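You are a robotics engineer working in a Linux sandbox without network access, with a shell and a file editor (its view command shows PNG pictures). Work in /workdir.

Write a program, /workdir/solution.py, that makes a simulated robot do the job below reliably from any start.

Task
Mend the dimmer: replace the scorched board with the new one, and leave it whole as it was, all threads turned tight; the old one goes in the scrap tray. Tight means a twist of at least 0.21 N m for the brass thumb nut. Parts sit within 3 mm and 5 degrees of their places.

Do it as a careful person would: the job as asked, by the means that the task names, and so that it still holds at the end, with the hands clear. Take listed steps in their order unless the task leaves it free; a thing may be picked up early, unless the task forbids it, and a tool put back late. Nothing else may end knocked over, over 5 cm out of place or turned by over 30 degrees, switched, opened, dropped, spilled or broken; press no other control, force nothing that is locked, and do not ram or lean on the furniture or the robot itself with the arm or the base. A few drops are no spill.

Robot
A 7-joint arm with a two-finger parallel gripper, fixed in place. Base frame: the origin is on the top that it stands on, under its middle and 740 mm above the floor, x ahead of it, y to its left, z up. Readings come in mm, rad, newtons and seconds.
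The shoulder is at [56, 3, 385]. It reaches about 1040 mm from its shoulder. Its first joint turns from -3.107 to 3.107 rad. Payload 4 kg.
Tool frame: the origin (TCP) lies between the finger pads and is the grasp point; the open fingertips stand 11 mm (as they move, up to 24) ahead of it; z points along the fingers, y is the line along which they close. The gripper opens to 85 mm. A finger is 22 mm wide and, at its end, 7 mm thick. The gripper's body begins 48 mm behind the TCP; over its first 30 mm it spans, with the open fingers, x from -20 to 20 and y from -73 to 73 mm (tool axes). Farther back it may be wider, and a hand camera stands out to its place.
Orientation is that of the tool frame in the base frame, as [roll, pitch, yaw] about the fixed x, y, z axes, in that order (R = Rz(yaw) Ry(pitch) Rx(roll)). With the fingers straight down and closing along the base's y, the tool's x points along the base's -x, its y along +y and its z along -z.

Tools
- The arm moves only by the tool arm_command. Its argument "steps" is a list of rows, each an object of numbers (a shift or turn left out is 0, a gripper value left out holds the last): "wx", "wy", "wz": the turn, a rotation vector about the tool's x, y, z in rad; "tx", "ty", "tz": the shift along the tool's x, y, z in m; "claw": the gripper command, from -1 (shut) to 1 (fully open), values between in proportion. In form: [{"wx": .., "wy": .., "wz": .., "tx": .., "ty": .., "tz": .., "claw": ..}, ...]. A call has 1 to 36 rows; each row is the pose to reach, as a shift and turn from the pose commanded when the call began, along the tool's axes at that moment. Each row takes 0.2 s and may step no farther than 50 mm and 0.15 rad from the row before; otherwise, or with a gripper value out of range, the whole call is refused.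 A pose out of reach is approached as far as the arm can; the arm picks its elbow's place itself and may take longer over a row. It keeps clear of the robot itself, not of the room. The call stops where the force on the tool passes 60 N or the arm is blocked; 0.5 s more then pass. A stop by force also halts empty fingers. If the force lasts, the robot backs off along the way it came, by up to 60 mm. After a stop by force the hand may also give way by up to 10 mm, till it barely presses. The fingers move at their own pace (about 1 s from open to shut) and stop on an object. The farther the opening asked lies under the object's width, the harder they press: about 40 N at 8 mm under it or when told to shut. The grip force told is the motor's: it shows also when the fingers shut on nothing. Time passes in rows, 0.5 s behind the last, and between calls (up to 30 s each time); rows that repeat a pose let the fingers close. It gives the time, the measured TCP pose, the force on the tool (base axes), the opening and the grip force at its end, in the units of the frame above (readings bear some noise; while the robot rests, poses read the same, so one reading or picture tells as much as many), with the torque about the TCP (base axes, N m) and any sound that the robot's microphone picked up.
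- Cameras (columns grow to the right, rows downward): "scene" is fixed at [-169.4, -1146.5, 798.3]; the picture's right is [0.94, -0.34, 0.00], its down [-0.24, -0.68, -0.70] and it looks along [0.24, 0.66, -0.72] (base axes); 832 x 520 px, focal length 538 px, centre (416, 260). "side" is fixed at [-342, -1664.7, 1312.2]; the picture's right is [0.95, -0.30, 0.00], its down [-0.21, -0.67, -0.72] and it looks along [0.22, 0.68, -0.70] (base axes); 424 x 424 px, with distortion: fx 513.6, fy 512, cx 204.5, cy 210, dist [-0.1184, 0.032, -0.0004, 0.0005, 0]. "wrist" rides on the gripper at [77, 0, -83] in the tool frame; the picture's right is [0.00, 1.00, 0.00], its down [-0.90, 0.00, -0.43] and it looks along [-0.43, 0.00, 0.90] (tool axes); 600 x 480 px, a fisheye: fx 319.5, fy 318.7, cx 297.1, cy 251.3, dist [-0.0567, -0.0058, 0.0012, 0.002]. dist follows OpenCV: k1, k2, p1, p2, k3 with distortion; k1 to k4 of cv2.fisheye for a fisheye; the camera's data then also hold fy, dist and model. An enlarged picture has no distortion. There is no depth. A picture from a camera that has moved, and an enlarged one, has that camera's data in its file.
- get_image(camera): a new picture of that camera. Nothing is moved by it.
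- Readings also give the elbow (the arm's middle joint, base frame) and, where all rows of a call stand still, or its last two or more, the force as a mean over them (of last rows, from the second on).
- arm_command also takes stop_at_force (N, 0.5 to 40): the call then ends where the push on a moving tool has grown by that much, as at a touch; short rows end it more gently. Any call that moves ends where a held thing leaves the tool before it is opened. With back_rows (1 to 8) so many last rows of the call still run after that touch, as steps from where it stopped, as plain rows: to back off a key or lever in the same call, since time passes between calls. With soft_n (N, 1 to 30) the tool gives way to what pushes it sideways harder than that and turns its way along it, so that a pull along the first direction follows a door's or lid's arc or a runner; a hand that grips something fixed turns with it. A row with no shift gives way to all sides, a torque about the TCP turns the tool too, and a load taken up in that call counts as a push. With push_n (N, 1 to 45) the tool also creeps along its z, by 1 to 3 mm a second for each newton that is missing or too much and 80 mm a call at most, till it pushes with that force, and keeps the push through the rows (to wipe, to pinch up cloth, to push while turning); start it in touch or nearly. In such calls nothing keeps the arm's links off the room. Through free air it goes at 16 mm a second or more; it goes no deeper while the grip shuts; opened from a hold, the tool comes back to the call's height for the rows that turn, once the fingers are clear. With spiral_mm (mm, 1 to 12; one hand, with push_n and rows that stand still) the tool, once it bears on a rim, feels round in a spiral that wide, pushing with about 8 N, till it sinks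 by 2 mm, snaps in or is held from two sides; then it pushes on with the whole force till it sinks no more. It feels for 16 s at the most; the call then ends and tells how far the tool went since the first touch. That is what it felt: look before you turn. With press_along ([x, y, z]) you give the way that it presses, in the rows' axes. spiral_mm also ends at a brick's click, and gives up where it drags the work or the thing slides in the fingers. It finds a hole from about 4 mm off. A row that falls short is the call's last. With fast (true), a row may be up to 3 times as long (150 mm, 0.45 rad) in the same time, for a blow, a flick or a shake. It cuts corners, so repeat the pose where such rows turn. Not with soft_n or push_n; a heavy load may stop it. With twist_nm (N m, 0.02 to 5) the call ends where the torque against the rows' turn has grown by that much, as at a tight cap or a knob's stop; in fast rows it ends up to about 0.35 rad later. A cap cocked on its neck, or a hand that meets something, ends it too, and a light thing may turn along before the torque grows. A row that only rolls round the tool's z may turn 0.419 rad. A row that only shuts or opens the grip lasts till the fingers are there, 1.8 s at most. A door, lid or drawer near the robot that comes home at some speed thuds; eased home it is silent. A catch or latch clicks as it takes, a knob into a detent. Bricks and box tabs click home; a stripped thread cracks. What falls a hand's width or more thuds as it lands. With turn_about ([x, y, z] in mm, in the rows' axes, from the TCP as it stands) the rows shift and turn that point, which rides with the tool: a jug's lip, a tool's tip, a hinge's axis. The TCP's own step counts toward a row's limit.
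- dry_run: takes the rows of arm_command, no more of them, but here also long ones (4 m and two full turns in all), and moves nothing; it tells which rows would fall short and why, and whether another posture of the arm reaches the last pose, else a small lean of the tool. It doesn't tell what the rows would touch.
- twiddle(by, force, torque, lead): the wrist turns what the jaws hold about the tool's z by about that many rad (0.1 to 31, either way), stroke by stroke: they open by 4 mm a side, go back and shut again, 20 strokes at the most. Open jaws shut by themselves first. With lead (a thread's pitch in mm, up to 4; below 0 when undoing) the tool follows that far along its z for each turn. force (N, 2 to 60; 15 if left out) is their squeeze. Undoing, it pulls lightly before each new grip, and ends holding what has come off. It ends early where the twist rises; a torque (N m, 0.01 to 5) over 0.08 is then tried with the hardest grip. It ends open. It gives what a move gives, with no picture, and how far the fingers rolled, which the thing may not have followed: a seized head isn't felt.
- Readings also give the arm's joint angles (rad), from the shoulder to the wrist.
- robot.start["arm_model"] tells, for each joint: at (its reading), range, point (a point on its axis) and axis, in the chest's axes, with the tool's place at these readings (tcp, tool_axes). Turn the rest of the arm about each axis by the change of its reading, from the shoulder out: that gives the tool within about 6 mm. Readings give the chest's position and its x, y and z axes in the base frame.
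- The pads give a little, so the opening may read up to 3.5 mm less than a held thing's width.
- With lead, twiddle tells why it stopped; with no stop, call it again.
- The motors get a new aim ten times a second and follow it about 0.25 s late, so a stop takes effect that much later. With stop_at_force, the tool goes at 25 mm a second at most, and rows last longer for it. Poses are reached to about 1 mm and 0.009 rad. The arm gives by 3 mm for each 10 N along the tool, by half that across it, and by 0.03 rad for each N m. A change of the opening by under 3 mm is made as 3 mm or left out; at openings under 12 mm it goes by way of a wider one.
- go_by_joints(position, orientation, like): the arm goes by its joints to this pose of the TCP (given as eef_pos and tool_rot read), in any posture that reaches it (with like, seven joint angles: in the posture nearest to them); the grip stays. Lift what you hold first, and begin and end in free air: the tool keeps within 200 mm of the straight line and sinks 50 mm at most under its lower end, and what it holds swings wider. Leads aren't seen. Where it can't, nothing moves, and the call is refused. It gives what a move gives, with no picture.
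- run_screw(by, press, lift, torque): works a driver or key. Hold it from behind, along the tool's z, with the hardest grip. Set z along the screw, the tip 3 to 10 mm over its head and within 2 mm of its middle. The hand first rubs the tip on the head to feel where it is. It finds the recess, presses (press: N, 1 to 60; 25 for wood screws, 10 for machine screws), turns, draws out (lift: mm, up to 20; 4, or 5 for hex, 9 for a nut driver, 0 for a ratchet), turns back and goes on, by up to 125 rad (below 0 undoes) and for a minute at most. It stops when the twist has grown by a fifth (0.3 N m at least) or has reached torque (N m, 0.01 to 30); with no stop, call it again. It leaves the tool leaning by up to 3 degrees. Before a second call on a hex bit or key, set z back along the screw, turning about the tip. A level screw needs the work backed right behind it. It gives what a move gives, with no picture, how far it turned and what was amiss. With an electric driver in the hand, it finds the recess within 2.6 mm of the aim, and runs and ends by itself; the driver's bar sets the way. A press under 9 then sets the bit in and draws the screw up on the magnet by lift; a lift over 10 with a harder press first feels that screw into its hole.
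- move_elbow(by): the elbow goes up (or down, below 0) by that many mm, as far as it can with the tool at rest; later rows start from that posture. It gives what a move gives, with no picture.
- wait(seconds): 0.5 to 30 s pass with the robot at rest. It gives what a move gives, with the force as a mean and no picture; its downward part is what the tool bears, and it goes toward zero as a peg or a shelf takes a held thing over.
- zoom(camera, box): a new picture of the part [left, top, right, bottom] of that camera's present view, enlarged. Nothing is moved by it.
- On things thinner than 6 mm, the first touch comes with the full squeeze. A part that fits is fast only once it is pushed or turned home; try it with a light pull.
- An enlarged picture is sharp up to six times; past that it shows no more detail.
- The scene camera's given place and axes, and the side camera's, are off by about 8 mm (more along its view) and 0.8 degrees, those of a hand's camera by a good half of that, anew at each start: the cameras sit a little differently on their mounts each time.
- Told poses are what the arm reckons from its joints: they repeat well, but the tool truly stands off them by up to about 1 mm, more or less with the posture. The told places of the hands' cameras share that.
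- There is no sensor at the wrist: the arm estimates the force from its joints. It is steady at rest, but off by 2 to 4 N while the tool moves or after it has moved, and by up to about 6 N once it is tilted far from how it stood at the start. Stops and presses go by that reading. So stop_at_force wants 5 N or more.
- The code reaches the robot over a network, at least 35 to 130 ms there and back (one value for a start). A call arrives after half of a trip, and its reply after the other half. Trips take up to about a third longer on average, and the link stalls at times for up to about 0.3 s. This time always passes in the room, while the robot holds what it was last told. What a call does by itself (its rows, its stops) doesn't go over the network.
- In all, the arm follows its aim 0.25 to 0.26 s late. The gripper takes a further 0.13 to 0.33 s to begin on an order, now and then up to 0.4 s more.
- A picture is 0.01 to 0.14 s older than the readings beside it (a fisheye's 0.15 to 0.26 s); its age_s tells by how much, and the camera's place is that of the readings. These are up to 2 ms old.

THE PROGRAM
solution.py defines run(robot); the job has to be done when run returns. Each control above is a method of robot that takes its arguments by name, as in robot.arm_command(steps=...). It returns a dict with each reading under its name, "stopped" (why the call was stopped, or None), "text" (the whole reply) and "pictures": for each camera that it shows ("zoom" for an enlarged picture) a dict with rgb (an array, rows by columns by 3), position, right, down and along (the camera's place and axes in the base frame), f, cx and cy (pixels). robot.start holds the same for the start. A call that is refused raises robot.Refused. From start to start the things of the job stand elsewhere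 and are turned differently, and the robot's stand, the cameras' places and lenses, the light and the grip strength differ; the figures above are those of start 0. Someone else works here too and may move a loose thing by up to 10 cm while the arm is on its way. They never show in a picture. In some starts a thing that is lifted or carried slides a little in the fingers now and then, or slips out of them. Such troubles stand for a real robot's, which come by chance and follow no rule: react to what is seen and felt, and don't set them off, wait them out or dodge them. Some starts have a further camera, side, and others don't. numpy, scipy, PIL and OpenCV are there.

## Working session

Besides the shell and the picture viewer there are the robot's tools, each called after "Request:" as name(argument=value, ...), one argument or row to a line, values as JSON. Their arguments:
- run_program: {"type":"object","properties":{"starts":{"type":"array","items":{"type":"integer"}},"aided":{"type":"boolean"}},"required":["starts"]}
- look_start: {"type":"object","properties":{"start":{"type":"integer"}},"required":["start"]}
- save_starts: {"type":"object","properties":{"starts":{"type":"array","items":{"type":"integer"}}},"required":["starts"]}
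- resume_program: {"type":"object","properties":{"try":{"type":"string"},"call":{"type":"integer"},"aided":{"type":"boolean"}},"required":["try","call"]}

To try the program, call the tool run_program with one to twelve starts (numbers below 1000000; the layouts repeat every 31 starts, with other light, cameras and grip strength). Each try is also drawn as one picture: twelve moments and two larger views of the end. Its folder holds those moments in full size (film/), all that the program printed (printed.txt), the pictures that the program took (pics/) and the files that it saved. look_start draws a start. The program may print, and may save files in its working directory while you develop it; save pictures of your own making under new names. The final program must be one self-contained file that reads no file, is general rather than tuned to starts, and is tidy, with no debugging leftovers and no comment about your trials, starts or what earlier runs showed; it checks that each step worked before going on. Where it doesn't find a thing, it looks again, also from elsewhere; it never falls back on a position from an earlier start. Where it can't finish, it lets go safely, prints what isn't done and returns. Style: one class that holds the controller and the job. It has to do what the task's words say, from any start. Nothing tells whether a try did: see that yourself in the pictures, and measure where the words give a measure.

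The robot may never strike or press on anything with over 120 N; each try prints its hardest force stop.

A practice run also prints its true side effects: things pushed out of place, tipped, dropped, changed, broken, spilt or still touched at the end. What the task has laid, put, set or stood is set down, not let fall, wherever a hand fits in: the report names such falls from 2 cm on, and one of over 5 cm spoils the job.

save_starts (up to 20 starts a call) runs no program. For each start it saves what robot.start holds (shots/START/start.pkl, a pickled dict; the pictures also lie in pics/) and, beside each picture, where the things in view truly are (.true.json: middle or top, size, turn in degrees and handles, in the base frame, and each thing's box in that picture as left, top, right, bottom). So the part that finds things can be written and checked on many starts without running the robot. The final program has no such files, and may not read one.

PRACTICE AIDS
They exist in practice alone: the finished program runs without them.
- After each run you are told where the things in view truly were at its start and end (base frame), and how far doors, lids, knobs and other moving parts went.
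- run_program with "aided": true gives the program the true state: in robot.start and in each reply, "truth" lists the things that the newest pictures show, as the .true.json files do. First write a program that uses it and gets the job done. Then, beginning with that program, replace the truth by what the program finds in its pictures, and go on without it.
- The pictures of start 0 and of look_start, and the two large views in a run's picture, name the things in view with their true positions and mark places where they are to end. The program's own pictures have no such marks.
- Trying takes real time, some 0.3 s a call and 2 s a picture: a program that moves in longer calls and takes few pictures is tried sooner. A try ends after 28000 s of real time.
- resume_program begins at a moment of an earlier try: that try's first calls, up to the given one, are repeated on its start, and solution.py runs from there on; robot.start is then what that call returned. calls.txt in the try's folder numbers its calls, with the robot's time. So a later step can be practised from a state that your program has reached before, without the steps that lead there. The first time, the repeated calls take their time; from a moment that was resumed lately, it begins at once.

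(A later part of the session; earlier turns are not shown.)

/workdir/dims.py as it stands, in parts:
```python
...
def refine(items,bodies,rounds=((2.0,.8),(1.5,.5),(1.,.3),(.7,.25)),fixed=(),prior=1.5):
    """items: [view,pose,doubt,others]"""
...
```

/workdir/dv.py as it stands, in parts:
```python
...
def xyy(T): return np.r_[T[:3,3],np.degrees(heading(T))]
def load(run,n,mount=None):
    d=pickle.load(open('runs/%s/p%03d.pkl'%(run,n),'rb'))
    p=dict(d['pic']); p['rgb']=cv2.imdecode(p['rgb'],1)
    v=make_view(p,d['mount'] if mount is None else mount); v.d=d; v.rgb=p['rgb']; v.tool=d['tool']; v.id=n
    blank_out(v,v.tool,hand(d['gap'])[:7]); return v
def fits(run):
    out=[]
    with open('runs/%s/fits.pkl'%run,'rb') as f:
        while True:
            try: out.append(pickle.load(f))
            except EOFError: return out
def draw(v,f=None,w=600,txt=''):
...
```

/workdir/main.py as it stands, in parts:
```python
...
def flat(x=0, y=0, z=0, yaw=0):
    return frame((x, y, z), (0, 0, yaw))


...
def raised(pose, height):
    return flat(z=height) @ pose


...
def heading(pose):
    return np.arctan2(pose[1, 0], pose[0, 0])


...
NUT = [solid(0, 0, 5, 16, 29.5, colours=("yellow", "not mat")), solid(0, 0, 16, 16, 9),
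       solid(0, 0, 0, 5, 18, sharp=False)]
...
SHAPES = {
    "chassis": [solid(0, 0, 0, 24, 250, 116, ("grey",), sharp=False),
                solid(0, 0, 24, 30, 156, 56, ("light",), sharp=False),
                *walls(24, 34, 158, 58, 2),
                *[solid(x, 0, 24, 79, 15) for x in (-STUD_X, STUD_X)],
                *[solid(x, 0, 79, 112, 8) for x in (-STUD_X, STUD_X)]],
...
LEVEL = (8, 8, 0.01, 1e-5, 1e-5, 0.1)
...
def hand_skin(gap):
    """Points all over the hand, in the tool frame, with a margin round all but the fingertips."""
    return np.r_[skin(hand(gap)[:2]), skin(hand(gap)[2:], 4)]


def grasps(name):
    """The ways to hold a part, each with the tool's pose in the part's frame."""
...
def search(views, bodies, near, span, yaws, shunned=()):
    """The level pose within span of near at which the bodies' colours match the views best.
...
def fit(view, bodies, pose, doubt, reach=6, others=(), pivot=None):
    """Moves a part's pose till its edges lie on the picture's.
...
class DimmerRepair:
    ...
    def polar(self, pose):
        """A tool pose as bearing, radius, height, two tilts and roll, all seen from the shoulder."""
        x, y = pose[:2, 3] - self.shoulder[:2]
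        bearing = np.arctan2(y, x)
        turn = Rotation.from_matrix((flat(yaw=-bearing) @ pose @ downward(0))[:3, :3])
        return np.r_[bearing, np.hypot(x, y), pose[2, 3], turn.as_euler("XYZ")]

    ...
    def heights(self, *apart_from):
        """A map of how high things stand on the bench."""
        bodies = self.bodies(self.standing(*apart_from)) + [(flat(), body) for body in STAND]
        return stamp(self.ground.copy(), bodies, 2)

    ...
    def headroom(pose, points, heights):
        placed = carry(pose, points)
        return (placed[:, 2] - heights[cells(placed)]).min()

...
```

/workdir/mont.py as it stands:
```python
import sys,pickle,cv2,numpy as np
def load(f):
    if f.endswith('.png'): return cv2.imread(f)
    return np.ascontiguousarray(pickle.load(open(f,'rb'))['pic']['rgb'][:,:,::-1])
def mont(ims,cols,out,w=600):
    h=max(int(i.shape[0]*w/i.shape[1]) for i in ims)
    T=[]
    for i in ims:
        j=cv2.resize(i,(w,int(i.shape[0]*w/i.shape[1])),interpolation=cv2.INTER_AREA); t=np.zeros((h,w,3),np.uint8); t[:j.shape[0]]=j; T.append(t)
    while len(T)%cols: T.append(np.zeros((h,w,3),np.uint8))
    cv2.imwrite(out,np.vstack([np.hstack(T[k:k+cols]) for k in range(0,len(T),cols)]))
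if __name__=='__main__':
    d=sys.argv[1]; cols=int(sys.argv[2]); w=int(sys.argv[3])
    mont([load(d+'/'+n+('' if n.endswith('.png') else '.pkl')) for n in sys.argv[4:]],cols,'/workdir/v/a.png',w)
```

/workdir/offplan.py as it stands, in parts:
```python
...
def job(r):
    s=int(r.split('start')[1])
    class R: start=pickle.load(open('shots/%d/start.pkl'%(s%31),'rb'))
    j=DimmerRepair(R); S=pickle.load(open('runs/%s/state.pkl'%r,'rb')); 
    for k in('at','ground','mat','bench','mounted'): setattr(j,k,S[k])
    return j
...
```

Request:
run_program(
  starts=[1,9,22,7],
  aided=true,
)

```text
start 1: the program ran to its end; ended at 136 s after 86 calls; force stops 0; side effects: none; picture: runs/017_start1/film.png
truly, at the start (base frame, mm): dimmer chassis middle [406.0, -481.0, 57.0], turned 146.0 degrees; new board middle [168.0, -467.0, 24.0], turned -14.0 degrees; vented cover middle [406.0, -481.0, 72.0], turned 146.0 degrees; brass thumb nut middle [484.0, -533.0, 103.0], turned 146.0 degrees; brass thumb nut middle [328.0, -429.0, 103.0], turned 146.0 degrees; scrap top [14.0, -279.0, 4.0], turned 153.0 degrees; leaflet middle [-63.0, -611.0, 133.0], turned 134.0 degrees; scrap tray middle [14.0, -279.0, 13.0], turned 153.0 degrees; masking tape middle [-284.0, -361.0, 13.0], turned 135.0 degrees
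truly, at the end (base frame, mm): dimmer chassis middle [406.0, -481.0, 57.0], turned 146.0 degrees; new board middle [168.0, -467.0, 24.0], turned -14.0 degrees; vented cover middle [406.0, -481.0, 72.0], turned 146.0 degrees; brass thumb nut middle [484.0, -533.0, 103.0], turned 146.0 degrees; brass thumb nut middle [328.0, -429.0, 103.0], turned 146.0 degrees; scrap top [14.0, -279.0, 4.0], turned 153.0 degrees
Trouble: there is no room to turn the first nut.
Trouble: there is no room to turn the first nut.
Trouble: there is no room to turn the first nut.
Trouble: there is no room to turn the first nut.
Trouble: there is no room to turn the first nut.
Trouble: there is no room to turn the first nut.
Not done: take the first nut out; take the second nut out; take the cover out; take the bar out; take the old board out; put the new board in; put the bar in; put the cover in; put the first nut in; put the second nut in

start 9: the program ran to its end; ended at 745 s after 425 calls; force stops 0; side effects: none; picture: runs/017_start9/film.png
truly, at the start (base frame, mm): dimmer chassis middle [495.0, 111.0, 57.0], turned -30.0 degrees; new board middle [261.0, 239.0, 24.0], turned 22.0 degrees; vented cover middle [495.0, 111.0, 72.0], turned -30.0 degrees; brass thumb nut middle [413.0, 158.0, 103.0], turned -30.0 degrees; brass thumb nut middle [576.0, 64.0, 103.0], turned -30.0 degrees; scrap top [807.0, 135.0, 4.0], turned -27.0 degrees; leaflet middle [592.0, 379.0, 133.0], turned -4.0 degrees; scrap tray middle [807.0, 135.0, 13.0], turned -27.0 degrees
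truly, at the end (base frame, mm): dimmer chassis middle [495.0, 111.0, 57.0], turned -30.0 degrees; new board middle [297.0, 261.0, 24.0], turned 90.0 degrees; orange retaining bar middle [567.0, 207.0, 6.0], turned 160.0 degrees; vented cover middle [351.0, 27.0, 48.0], turned 150.0 degrees; brass thumb nut middle [677.0, 27.0, 8.0], turned 99.0 degrees; brass thumb nut middle [747.0, 24.0, 8.0], turned 23.0 degrees; scorched board middle [794.0, 141.0, 28.0], turned 153.0 degrees; scrap top [807.0, 135.0, 4.0], turned -27.0 degrees; leaflet middle [592.0, 379.0, 133.0], turned -4.0 degrees; parts bin middle [35.0, 456.0, 63.0], turned 3.0 degrees
Trouble: the new board did not go down into its place.
Trouble: the new board did not go down into its place.
Trouble: the new board did not go down into its place.
Trouble: the new board did not go down into its place.
Trouble: the new board did not go down into its place.
Trouble: the new board did not go down into its place.
Not done: put the new board in; put the bar in; put the cover in; put the first nut in; put the second nut in

start 22: the program ran to its end; ended at 751 s after 437 calls; force stops 0; side effects: none; picture: runs/017_start22/film.png
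truly, at the start (base frame, mm): dimmer chassis middle [407.0, 109.0, 57.0], turned -8.0 degrees; new board middle [139.0, 131.0, 24.0], turned -89.0 degrees; vented cover middle [407.0, 109.0, 72.0], turned -8.0 degrees; brass thumb nut middle [314.0, 122.0, 103.0], turned -8.0 degrees; brass thumb nut middle [501.0, 96.0, 103.0], turned -8.0 degrees; scrap top [707.0, 129.0, 4.0], turned -30.0 degrees; leaflet middle [422.0, 445.0, 133.0], turned 4.0 degrees; scrap tray middle [707.0, 129.0, 13.0], turned -30.0 degrees
truly, at the end (base frame, mm): dimmer chassis middle [408.0, 109.0, 57.0], turned -8.0 degrees; new board middle [710.0, 7.0, 24.0], turned 149.0 degrees; orange retaining bar middle [315.0, 242.0, 6.0], turned 0.0 degrees; vented cover middle [586.0, 279.0, 48.0], turned 10.0 degrees; brass thumb nut middle [588.0, 9.0, 8.0], turned 124.0 degrees; brass thumb nut middle [334.0, 7.0, 8.0], turned 40.0 degrees; scorched board middle [708.0, 129.0, 28.0], turned -30.0 degrees; scrap top [707.0, 129.0, 4.0], turned -30.0 degrees; scrap tray middle [707.0, 129.0, 13.0], turned -30.0 degrees
Trouble: the new board did not go down into its place.
Trouble: the new board did not go down into its place.
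Trouble: the new board did not go down into its place.
Trouble: the new board did not go down into its place.
Trouble: the new board did not go down into its place.
Trouble: the new board did not go down into its place.
Not done: put the new board in; put the bar in; put the cover in; put the first nut in; put the second nut in

start 7: the program ran to its end; ended at 141 s after 88 calls; force stops 0; side effects: none; picture: runs/017_start7/film.png
truly, at the start (base frame, mm): dimmer chassis middle [133.0, -655.0, 57.0], turned 75.0 degrees; new board middle [-41.0, -676.0, 24.0], turned 125.0 degrees; vented cover middle [133.0, -655.0, 72.0], turned 75.0 degrees; brass thumb nut middle [108.0, -746.0, 103.0], turned 75.0 degrees; brass thumb nut middle [157.0, -564.0, 103.0], turned 75.0 degrees; scrap top [92.0, -249.0, 4.0], turned -85.0 degrees; leaflet middle [-244.0, -450.0, 133.0], turned 96.0 degrees; scrap tray middle [92.0, -249.0, 13.0], turned -85.0 degrees
truly, at the end (base frame, mm): dimmer chassis middle [133.0, -655.0, 57.0], turned 75.0 degrees; new board middle [-41.0, -676.0, 24.0], turned 125.0 degrees; vented cover middle [133.0, -655.0, 72.0], turned 75.0 degrees; brass thumb nut middle [108.0, -746.0, 103.0], turned 75.0 degrees; brass thumb nut middle [157.0, -564.0, 103.0], turned 75.0 degrees; scrap top [92.0, -249.0, 4.0], turned -85.0 degrees
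Trouble: there is no room to turn the first nut.
Trouble: there is no room to turn the first nut.
Trouble: there is no room to turn the first nut.
Trouble: there is no room to turn the first nut.
Trouble: there is no room to turn the first nut.
Trouble: there is no room to turn the first nut.
Not done: take the first nut out; take the second nut out; take the cover out; take the bar out; take the old board out; put the new board in; put the bar in; put the cover in; put the first nut in; put the second nut in
```

```bash
cd /workdir; cat > lg.py <<'EOF'
import sys,re
# compact log viewer: lg.py run from_pattern nlines [skip]
L=open('runs/%s/log.txt'%sys.argv[1]).read().split('\n'); out=[]
for l in L:
    if l.strip().startswith('miss'):
        if out: out[-1]+=' m'+re.sub(r'\s+',' ',l.strip()[4:])
        continue
    l=re.sub(r'^\[ *\d+\] ','',l); l=re.sub(r' q \[[^\]]*\]','',l) if '-q' not in sys.argv else l
    l=re.sub(r'\s+',' ',l).replace('arm_com ','').replace("{'stop_at_force': ",'{F').replace(', ',',').replace('[ ','[').replace(' ]',']'); out.append(l)
A=[a for a in sys.argv if a!='-q']
idx=[i for i,l in enumerate(out) if re.search(A[2],l)]; i=idx[int(A[4]) if len(A)>4 else 0]; n=int(A[3])
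for l in (out[i:i+n] if n>0 else out[max(0,i+n):i+1]): print(l[:250])
EOF
python lg.py 017_start9 "put_on new" 48; grep -h " fit" runs/017_start9/log.txt | sed -n 16,52p | cut -c8-130
```

```text
put_on new board
locate new board
 #281 20 t 556.2 [420.9,217.2,233.2] F [1.2,-0.6,-0.2] gap 44.0 0.2  m [-0.1 -1.5 0.3 3.6 -1.9 1.2]
 #282 14 t 559.6 [284.6,245.0,215.6] F [1.5,-1.0,1.8] gap 44.0 0.1  m [-0.5 -1.6 -0.5 0.3 -2.1 -1.9]
 search [56] 8 140 score 0.66 [260.96 238.63 0. 24.] was [260.96 235.63 0. 24.] 0.3s
 fit p057 board q 0.87 n 359 [260.31 239.14 0. 22.07] change [0.83 3.47 0. 0. 0. -1.93]
pick new board
 #286 5 t 563.2 [260.4,237.8,86.9] F [1.6,-0.4,0.6] gap 44.0 0.1  m [ 0.6 -1.4 -0.1 -1.5 -0.6 3.9]
 fit p058 board q 0.79 n 284 [260.64 238.88 0. 22.07] change [0.2 -0.36 0. 0. -0. 0.]
 #289 1 t 565.9 [260.7,237.0,59.8] F [0.2,-1.3,0.1] gap 44.0 0.0  m [ 0.5 -2. -0.2 -0.5 -0.2 3.9]
 #290 1 t 566.7 [260.4,238.3,60.0] F [-0.3,-1.0,0.1] gap 44.0 0.1  m [ 0.2 -0.7 -0. 2.2 -1.3 3.9]
 #291 1 t 567.5 [259.6,239.0,60.0] F [0.0,-1.5,-0.1] gap 44.0 0.0  m [-0.6 0. -0. 2.2 -1.3 3.9]
 #292 1 t 568.3 [260.7,239.1,59.7] F [0.8,-1.2,0.8] gap 44.0 0.1  m [ 0.5 0.1 -0.3 1.3 -1.6 -6.1]
 #293 6 {F10} t 570.1 [260.1,238.9,32.5] F [0.4,-0.4,1.3] gap 44.0 0.0  m [-0.1 -0.1 0.5 -0.5 -0.2 -4.1]
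 #294 1 t 570.9 [260.1,238.8,32.8] F [0.4,-0.3,1.2] gap 44.0 0.0  m [-0.1 -0.2 0.8 2.2 -1.3 -4.1]
 #295 1 t 572.5 [260.1,238.9,32.8] F [0.6,-0.1,0.9] gap 23.9 43.7  m [-0.1 -0.1 0.8 2.2 -1.3 2.9]
 #296 1 t 573.3 [260.1,238.5,36.9] F [-0.2,-0.2,0.2] gap 23.9 43.8  m [-0.1 -0.5 -0.1 1.3 -1.6 2.9]
 #297 1 t 574.1 [260.2,238.8,36.8] F [-0.1,-0.2,0.2] gap 23.9 44.0  m [ 0. -0.2 -0.2 2.2 -1.3 2.9]
 fit p059 board HELD q 0.94 n 188 [260.79 238.49 5.38 22.14] change [-0.04 -0.27 0.5 -0.1 -0.16 -0.01]
 fit p059 board HELD q 0.94 n 188 [260.79 238.49 5.38 22.14] change [-0.04 -0.27 0.5 -0.11 -0.16 -0.01]
set_down chassis
locate chassis
 #300 20 t 580.4 [574.9,192.7,277.6] F [1.1,-0.3,0.5] gap 23.9 43.6  m [ 0.5 -0.1 0.1 -2.4 -0.9 0.3]
 #301 2 t 581.5 [575.0,193.1,197.4] F [0.6,0.5,-0.4] gap 23.9 43.9  m [ 0.6 0.3 0.5 -2.4 -0.9 0.3]
 search [60] 10 140 score 0.67 [493.37 108.2 -3.85 -30.21] was [496.37 111.2 -3.85 -30.21] 0.2s
 fit p061 chassis q 0.69 n 526 [493.68 109.65 -3.84 -30.39] change [-1.53 -2.7 0. -0. 0. -0.17]
 #305 6 t 586.3 [493.4,108.9,174.7] F [1.2,-1.3,0.0] gap 23.9 44.0  m [-0. -1. 0.2 -6. 0.2 3.1]
 fit p062 board HELD q 0.88 n 187 [493.54 109.48 143.63 -30.2] change [-0.04 -0.01 -0.01 -0.04 0.14 0.04]
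 fit p062 board HELD q 0.88 n 187 [493.54 109.48 143.6 -30.19] change [-0.05 -0.02 -0.04 -0.05 0.11 0.05]
 fit p063 chassis q 0.79 n 117 [494.72 110.95 -3.84 -29.86] change [0.23 1.65 0. 0. 0. 0.52]
 #309 20 {F9} t 592.7 [493.9,110.3,76.0] F [0.0,-1.4,0.5] gap 23.9 43.4  m [-0.5 -0.8 0.4 -5.5 2.4 -4.5]
 #310 2 {F9} t 593.6 [494.1,110.6,66.1] F [1.1,0.2,-0.5] gap 23.9 43.7  m [-0.3 -0.6 0.4 -5.4 2.6 -5.3]
 #311 1 t 594.4 [494.3,111.3,66.5] F [1.2,0.0,-0.5] gap 23.9 43.4  m [-0.1 0.1 0.8 -6.4 0.9 -5.3]
 #312 1 t 595.2 [494.0,111.1,66.2] F [-0.4,0.5,0.1] gap 23.9 43.2  m [-0.4 -0.1 0.5 1. -4.6 2.7]
 #313 1 t 596.2 [494.7,111.1,65.6] F [0.4,0.1,-0.1] gap 23.9 44.0  m [ 0.3 -0.1 -0.1 2.3 1.6 3.7]
 #314 1 t 597.0 [494.6,111.1,65.7] F [0.3,0.1,-0.1] gap 23.9 43.6  m [ 0.2 -0.1 -0. 0.6 2.6 3.7]
 #315 5 {F6} t 598.3 [494.7,110.9,62.6] F [0.7,-1.3,0.5] gap 23.9 43.5 ["stopped in row 4: the force on the tool changed by as much as was asked; the commanded pose now lies on the row's line,as far along as the tool got"] m [ 0.3 -0.3 7.4 -1.4 -0.8 
 #316 3 {F10} t 599.6 [494.8,110.9,62.6] F [-0.8,-0.3,0.7] gap 23.9 44.0 ["stopped in row 3: the force on the tool changed by as much as was asked; the commanded pose now lies on the row's line,as far along as the tool got"] m [ 0.4 -0.3 7.4 -2.3 -0.
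 fit p064 board HELD q 0.91 n 188 [494.98 111.06 31.26 -29.8] change [0.05 0.11 0.03 0.25 -0.19 0.01]
 fit p064 board HELD q 0.91 n 188 [494.98 111.05 31.26 -29.8] change [0.05 0.11 0.03 0.25 -0.18 0.01]
!! set_down raised the new board did not go down into its place
!! put_on raised the new board did not go down into its place
back_off
 #319 8 {F25} t 603.3 [494.9,110.6,102.7] F [0.6,-0.4,-1.4] gap 23.9 43.5  m [ 0.1 -0.3 0.1 0.9 -0.5 0. ]
put_on new board
set_down chassis
locate chassis
 #320 8 t 605.6 [572.9,190.1,196.6] F [0.3,-0.9,0.0] gap 23.9 44.1  m [ 0.9 -0.9 -0.3 6.8 0.6 -5.7]
 fit p020 nut  q 1.00 n 72 [411.77 157.28  91.15 -30.  ] change [-1.07 -1.31 -3.85 -0.    0.    0.  ]
 fit p021 nut  q 1.00 n 76 [ 413.62  159.47   92.21 -107.68] change [-2.65  1.1   1.06 -0.    0.    0.  ]
 fit p022 nut HELD q 0.98 n 50 [414.38 159.21 114.64 155.75] change [-0.88 -0.17 -1.83  0.03  0.6  -0.  ]
 fit p022 nut HELD q 0.98 n 50 [414.39 159.21 114.64 155.75] change [-0.88 -0.17 -1.83  0.03  0.6  -0.  ]
 fit p023 nut HELD q 0.98 n 50 [674.15  26.87  53.39  -0.1 ] change [-0.19  0.05 -0.28  0.01  0.12 -0.  ]
 fit p023 nut HELD q 0.98 n 50 [674.15  26.87  53.39  -0.1 ] change [-0.19  0.05 -0.28  0.01  0.12 -0.  ]
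 fit p024 nut HELD q 0.98 n 50 [674.67  27.09  -2.9   -0.1 ] change [ 0.02 -0.02  0.03  0.    0.01  0.  ]
 fit p024 nut HELD q 0.98 n 50 [674.67  27.09  -2.89  -0.1 ] change [ 0.02 -0.02  0.03  0.    0.01  0.  ]
 fit p025 nut  q 1.00 n 76 [675.45  27.31  -3.06   0.  ] change [ 0.45  0.31 -3.06 -0.    0.    0.  ]
 fit p027 nut  q 0.99 n 76 [574.51  63.7   90.79 -30.  ] change [-0.28  0.32 -0.36  0.    0.    0.  ]
 fit p028 nut  q 1.00 n 76 [ 577.14   65.79   92.1  -124.71] change [-3.22  0.97  1.3  -0.    0.    0.  ]
 fit p029 nut HELD q 1.00 n 50 [577.93  64.76 114.39 138.68] change [-1.08 -0.18 -1.91  0.07  0.92 -0.  ]
 fit p029 nut HELD q 1.00 n 50 [577.98  64.75 114.33 138.68] change [-1.12 -0.19 -1.96  0.06  0.95 -0.  ]
 fit p030 nut HELD q 0.98 n 50 [745.75  28.9   54.55 -90.36] change [ 0.1   0.01  0.09  0.09 -0.03  0.  ]
 fit p030 nut HELD q 0.98 n 50 [745.75  28.9   54.55 -90.36] change [ 0.1   0.01  0.09  0.09 -0.03  0.  ]
 fit p031 nut HELD q 1.00 n 50 [746.84  27.35  -2.64 -89.84] change [ 0.    0.02 -0.03  0.06 -0.03  0.  ]
 fit p031 nut HELD q 1.00 n 50 [746.84  27.35  -2.64 -89.84] change [ 0.    0.02 -0.03  0.06 -0.03  0.  ]
 fit p032 nut  q 0.99 n 76 [746.92  26.67  -3.56 -90.  ] change [ 0.33 -0.08 -3.56 -0.    0.    0.  ]
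 fit p034 cover  q 0.54 n 175 [495.47 111.22  20.15 -30.1 ] change [ 1.51  1.96 -0.   -0.   -0.   -0.1 ]
 fit p035 cover  q 0.53 n 131 [496.37 111.2   20.15 -30.21] change [ 0.78  0.43  0.   -0.   -0.   -0.12]
 fit p036 cover HELD q 0.93 n 107 [495.19 111.8   47.48 -30.03] change [-0.35 -0.3   4.26 -0.22  0.09  0.07]
 fit p036 cover HELD q 0.93 n 107 [495.19 111.8   47.48 -30.03] change [-0.35 -0.3   4.25 -0.22  0.09  0.07]
 fit p037 cover HELD q 0.93 n 107 [351.21  26.55  55.56 149.89] change [-0.11  0.16 -0.01  0.1  -0.04  0.01]
 fit p037 cover HELD q 0.93 n 107 [351.21  26.55  55.56 149.89] change [-0.11  0.16 -0.01  0.1  -0.04  0.01]
 fit p038 cover HELD q 0.91 n 106 [351.35  26.97   0.41 150.01] change [-0.17 -0.    0.02 -0.    0.17 -0.01]
 fit p038 cover HELD q 0.91 n 106 [351.35  26.97   0.41 150.01] change [-0.17 -0.    0.02 -0.    0.17 -0.01]
 fit p039 cover  q 0.89 n 134 [350.83  26.63  -0.25 150.01] change [-0.04  0.41 -0.25  0.06  0.06  0.01]
 fit p041 bar  q 0.94 n 139 [494.8  111.08  75.15 -29.98] change [-1.29 -0.89  0.   -0.   -0.    0.23]
 fit p042 bar  q 0.90 n 129 [495.25 110.26  75.15 -29.94] change [ 0.8  -0.49  0.   -0.    0.    0.04]
 fit p043 bar HELD q 0.99 n 88 [494.25 110.88 115.45 -29.97] change [-0.45 -0.14  3.47 -0.    0.37 -0.12]
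 fit p043 bar HELD q 0.99 n 88 [494.25 110.88 115.45 -29.97] change [-0.45 -0.14  3.47 -0.01  0.37 -0.12]
 fit p044 bar HELD q 0.97 n 88 [567.24 206.8   54.99 159.76] change [-0.21  0.12 -0.07 -0.01 -0.36  0.05]
 fit p044 bar HELD q 0.97 n 88 [567.24 206.8   54.99 159.76] change [-0.21  0.12 -0.07 -0.01 -0.36  0.05]
 fit p045 bar HELD q 0.92 n 88 [567.22 207.34   1.   159.65] change [-0.1   0.01  0.1  -0.   -0.13  0.01]
 fit p045 bar HELD q 0.92 n 88 [567.22 207.34   1.   159.65] change [-0.1   0.01  0.1  -0.   -0.13  0.01]
 fit p046 bar  q 0.85 n 142 [567.2  207.41  -0.31 159.72] change [-0.05 -0.45 -0.31 -0.15  0.09 -0.28]
 fit p048 board  q 0.60 n 359 [494.78 112.62  26.15 -30.03] change [-2.08  0.43  0.    0.    0.    0.18]
```

```bash
cd /workdir; cat > dims2.py <<'EOF'
from dv import *
import dims
def items(runs,name,zs,held=False,maxn=14,skip=lambda f,v:False):
    out=[]
    for r in runs:
        seen=set()
        for f in fits(r):
            if f['name']!=name or (f['pivot'] is not None)!=held or f['id'] in seen or f['q']<.45: continue
            seen.add(f['id']); v=load(r,f['id'])
            if not v.d['mount'].any() or skip(f,v): continue
            z=min(zs,key=lambda z:abs(z-f['pose'][2,3]))
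            if abs(z-f['pose'][2,3])>5: continue
            B=SHAPES[{'nut':'first nut','board':'old board'}.get(name,name)]
            dz=v.d['at']['chassis'][2,3]
            oth=[(raised(p,-dz) if p[2,3]>20 or abs(p[2,3]-dz)<1e-6 and dz else p,b) for p,b in f['others']]
            g=fit(v,B,flat(*f['pose'][:2,3],z,heading(f['pose'])),LEVEL,4,oth)
            out.append([v,g.pose,np.array((3,3,.3,1e-3,1e-3,.03)),oth])
    return out[::max(1,-(-len(out)//maxn))]
EOF
python - <<'EOF'
from dims2 import *
R=['017_start9','017_start22']
it=items(R+['017_start1'],'nut',(0,95)); print(len(it))
b=dims.refine(it,NUT,fixed=[(0,'x'),(0,'y'),(0,'top')])
ims=[draw(i[0],fit(i[0],b,i[1],LEVEL,2,i[3]),480) for i in it[:4]]
it=items(R,'chassis',(0,),maxn=8); print(len(it))
ims+=[draw(i[0],fit(i[0],SHAPES['chassis'],i[1],LEVEL,2,i[3]),480) for i in it[:4]]
mont(ims,4,'v/a.png',480)
EOF
```

```text
9
[[ 0.   -0.    5.43 16.   28.93 28.93]
 [ 0.09  0.03 16.   16.21  8.63  8.63]
 [-0.   -0.    0.    5.   18.   18.  ]] rms 0.08666472044286333 [np.int64(561), np.int64(98), np.int64(0)]
8
```

View /workdir/v/a.png

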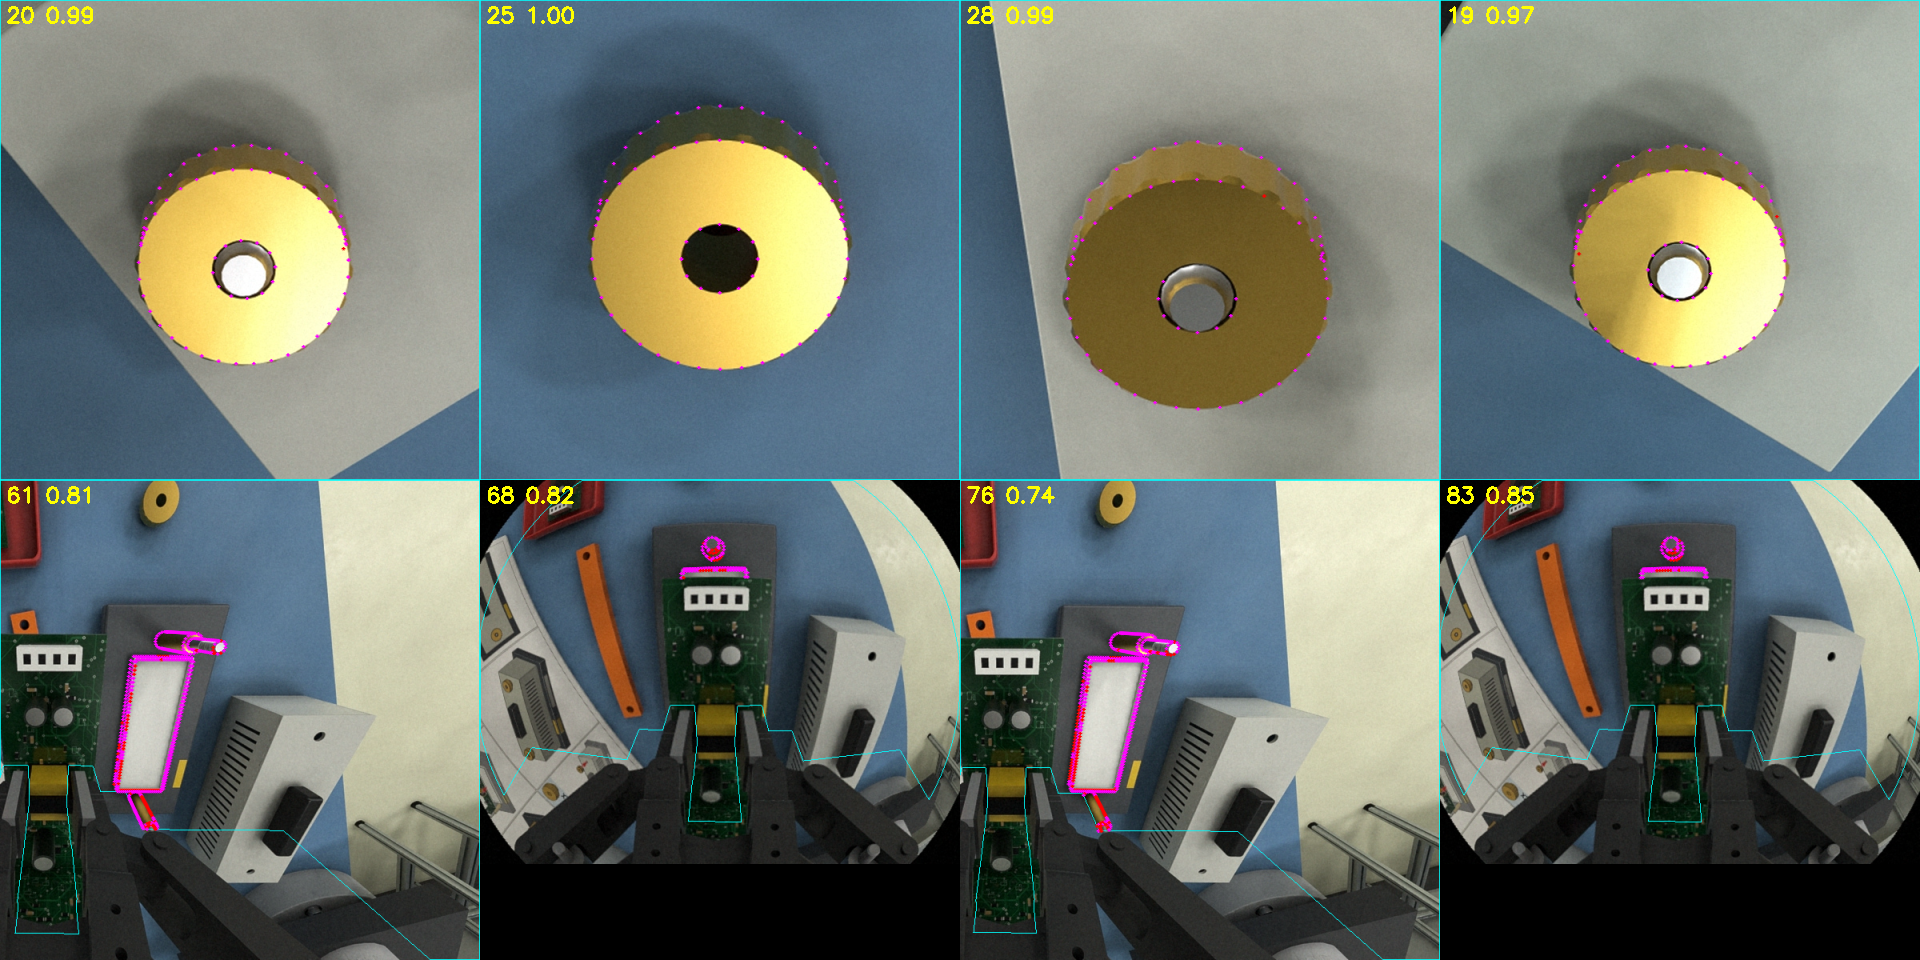

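```bash
cd /workdir; python - <<'EOF'
from dims2 import *
R=['017_start9','017_start22']; R2=[r[5:] for r in sorted(glob.glob('runs/016_*'))]
it=items(R,'chassis',(0,),maxn=8,skip=lambda f,v:v.fisheye is not None and v.tool[2,3]<185); print(len(it))
b=dims.refine(it,SHAPES['chassis'],fixed=[(i,k) for i in(6,7,8,9) for k in'xy'])
it=items(R+R2,'board',(0,),maxn=14); print(len(it))
b=dims.refine(it,BOARD,fixed=[(0,'x'),(0,'y'),(0,'bottom')])
ims=[draw(i[0],fit(i[0],b,i[1],LEVEL,2,i[3]),480) for i in it[:4]]
it=items(R,'bar',(0,79),maxn=8); print(len(it))
b=dims.refine(it,SHAPES['bar'],fixed=[(0,'x'),(0,'y')])
it=items(R,'cover',(0,24),maxn=8); print(len(it))
b=dims.refine(it,SHAPES['cover'],fixed=[(0,'x'),(0,'y')])
ims+=[draw(i[0],fit(i[0],b,i[1],LEVEL,2,i[3]),480) for i in it[:4]]
mont(ims,4,'v/a.png',480)
EOF
python - <<'EOF'
from offplan import *
for r in('017_start1','017_start7'):
    j=job(r); print(xyy(j.at['first nut']),j.polar(j.at['first nut'])[:3]); h=j.heights(); p=j.at['first nut']; g=grasps('first nut')[0]
    print([round(j.headroom(flat(*p[:3,3],y)@g.pose,hand_skin(49.5),h),1) for y in (0,1,2,3)])
EOF
```

```text
6
[[  0.     0.     0.    24.   250.   116.  ]
 [  0.     0.    24.    30.   156.    56.  ]
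 [-77.51  -0.6   24.    33.8    4.83  58.45]
 [ 77.75   0.02  29.4   29.52   1.88  58.04]
 [ -0.   -28.62  24.    33.46 157.95   2.78]
 [ -0.03  28.76  25.95  34.69 158.01  -0.  ]
 [-94.    -0.    24.28  78.87  14.5   14.5 ]
 [ 94.    -0.    24.14  79.27  15.07  15.07]
 [-94.     0.    79.   112.     5.47   5.47]
 [ 94.     0.    79.55 111.38   8.1    8.1 ]] rms 0.12152781562165262 [np.int64(0), np.int64(0), np.int64(159), np.int64(276), np.int64(365), np.int64(545), np.int64(201), np.int64(462), np.int64(17), np.int64(244)]
10
[[ -0.     0.     0.     2.01 150.91  50.24]
 [-72.1   -0.04   1.6   48.29   0.01  50.01]
 [ -0.01  -0.01   4.69  21.78  22.36  18.38]
 [  0.    -0.03   2.5   22.97  10.07  24.38]
 [ 66.54   0.03   2.2   14.2    9.27  26.49]
 [-42.35   3.    23.8   22.56  10.49  10.49]
 [ 43.39  -6.06  18.8   18.57   8.11   8.11]
 [ 43.37   6.05  18.8   18.47   8.12   8.12]] rms 0.10639037590957827 [np.int64(1082), np.int64(398), np.int64(292), np.int64(255), np.int64(348), np.int64(130), np.int64(117), np.int64(120)]
6
[[ -0.     0.     0.5   11.58 210.55  24.06]
 [-93.94  -0.08  12.    12.01   9.62   9.62]
 [ 94.32  -0.07  12.    11.33   9.82   9.82]] rms 0.0600355277893724 [np.int64(698), np.int64(45), np.int64(63)]
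6
[[  0.     0.    -0.    70.75 230.43  86.07]
 [ -0.     0.    71.    95.    80.    18.  ]
 [-94.     0.    71.    71.    10.5   10.5 ]
 [ 94.     0.    71.    71.    10.5   10.5 ]] rms 0.04673346867999582 [np.int64(737), np.int64(0), np.int64(0), np.int64(0)]
[ 483.32 -531.64   91.48  146.19] [ -0.9  679.45  91.48]
[np.float64(2.3), np.float64(0.3), np.float64(2.3), np.float64(2.3)]
[ 108.35 -745.02   90.58   74.89] [ -1.51 746.49  90.58]
[np.float64(-0.6), np.float64(1.4), np.float64(1.4), np.float64(1.4)]
```

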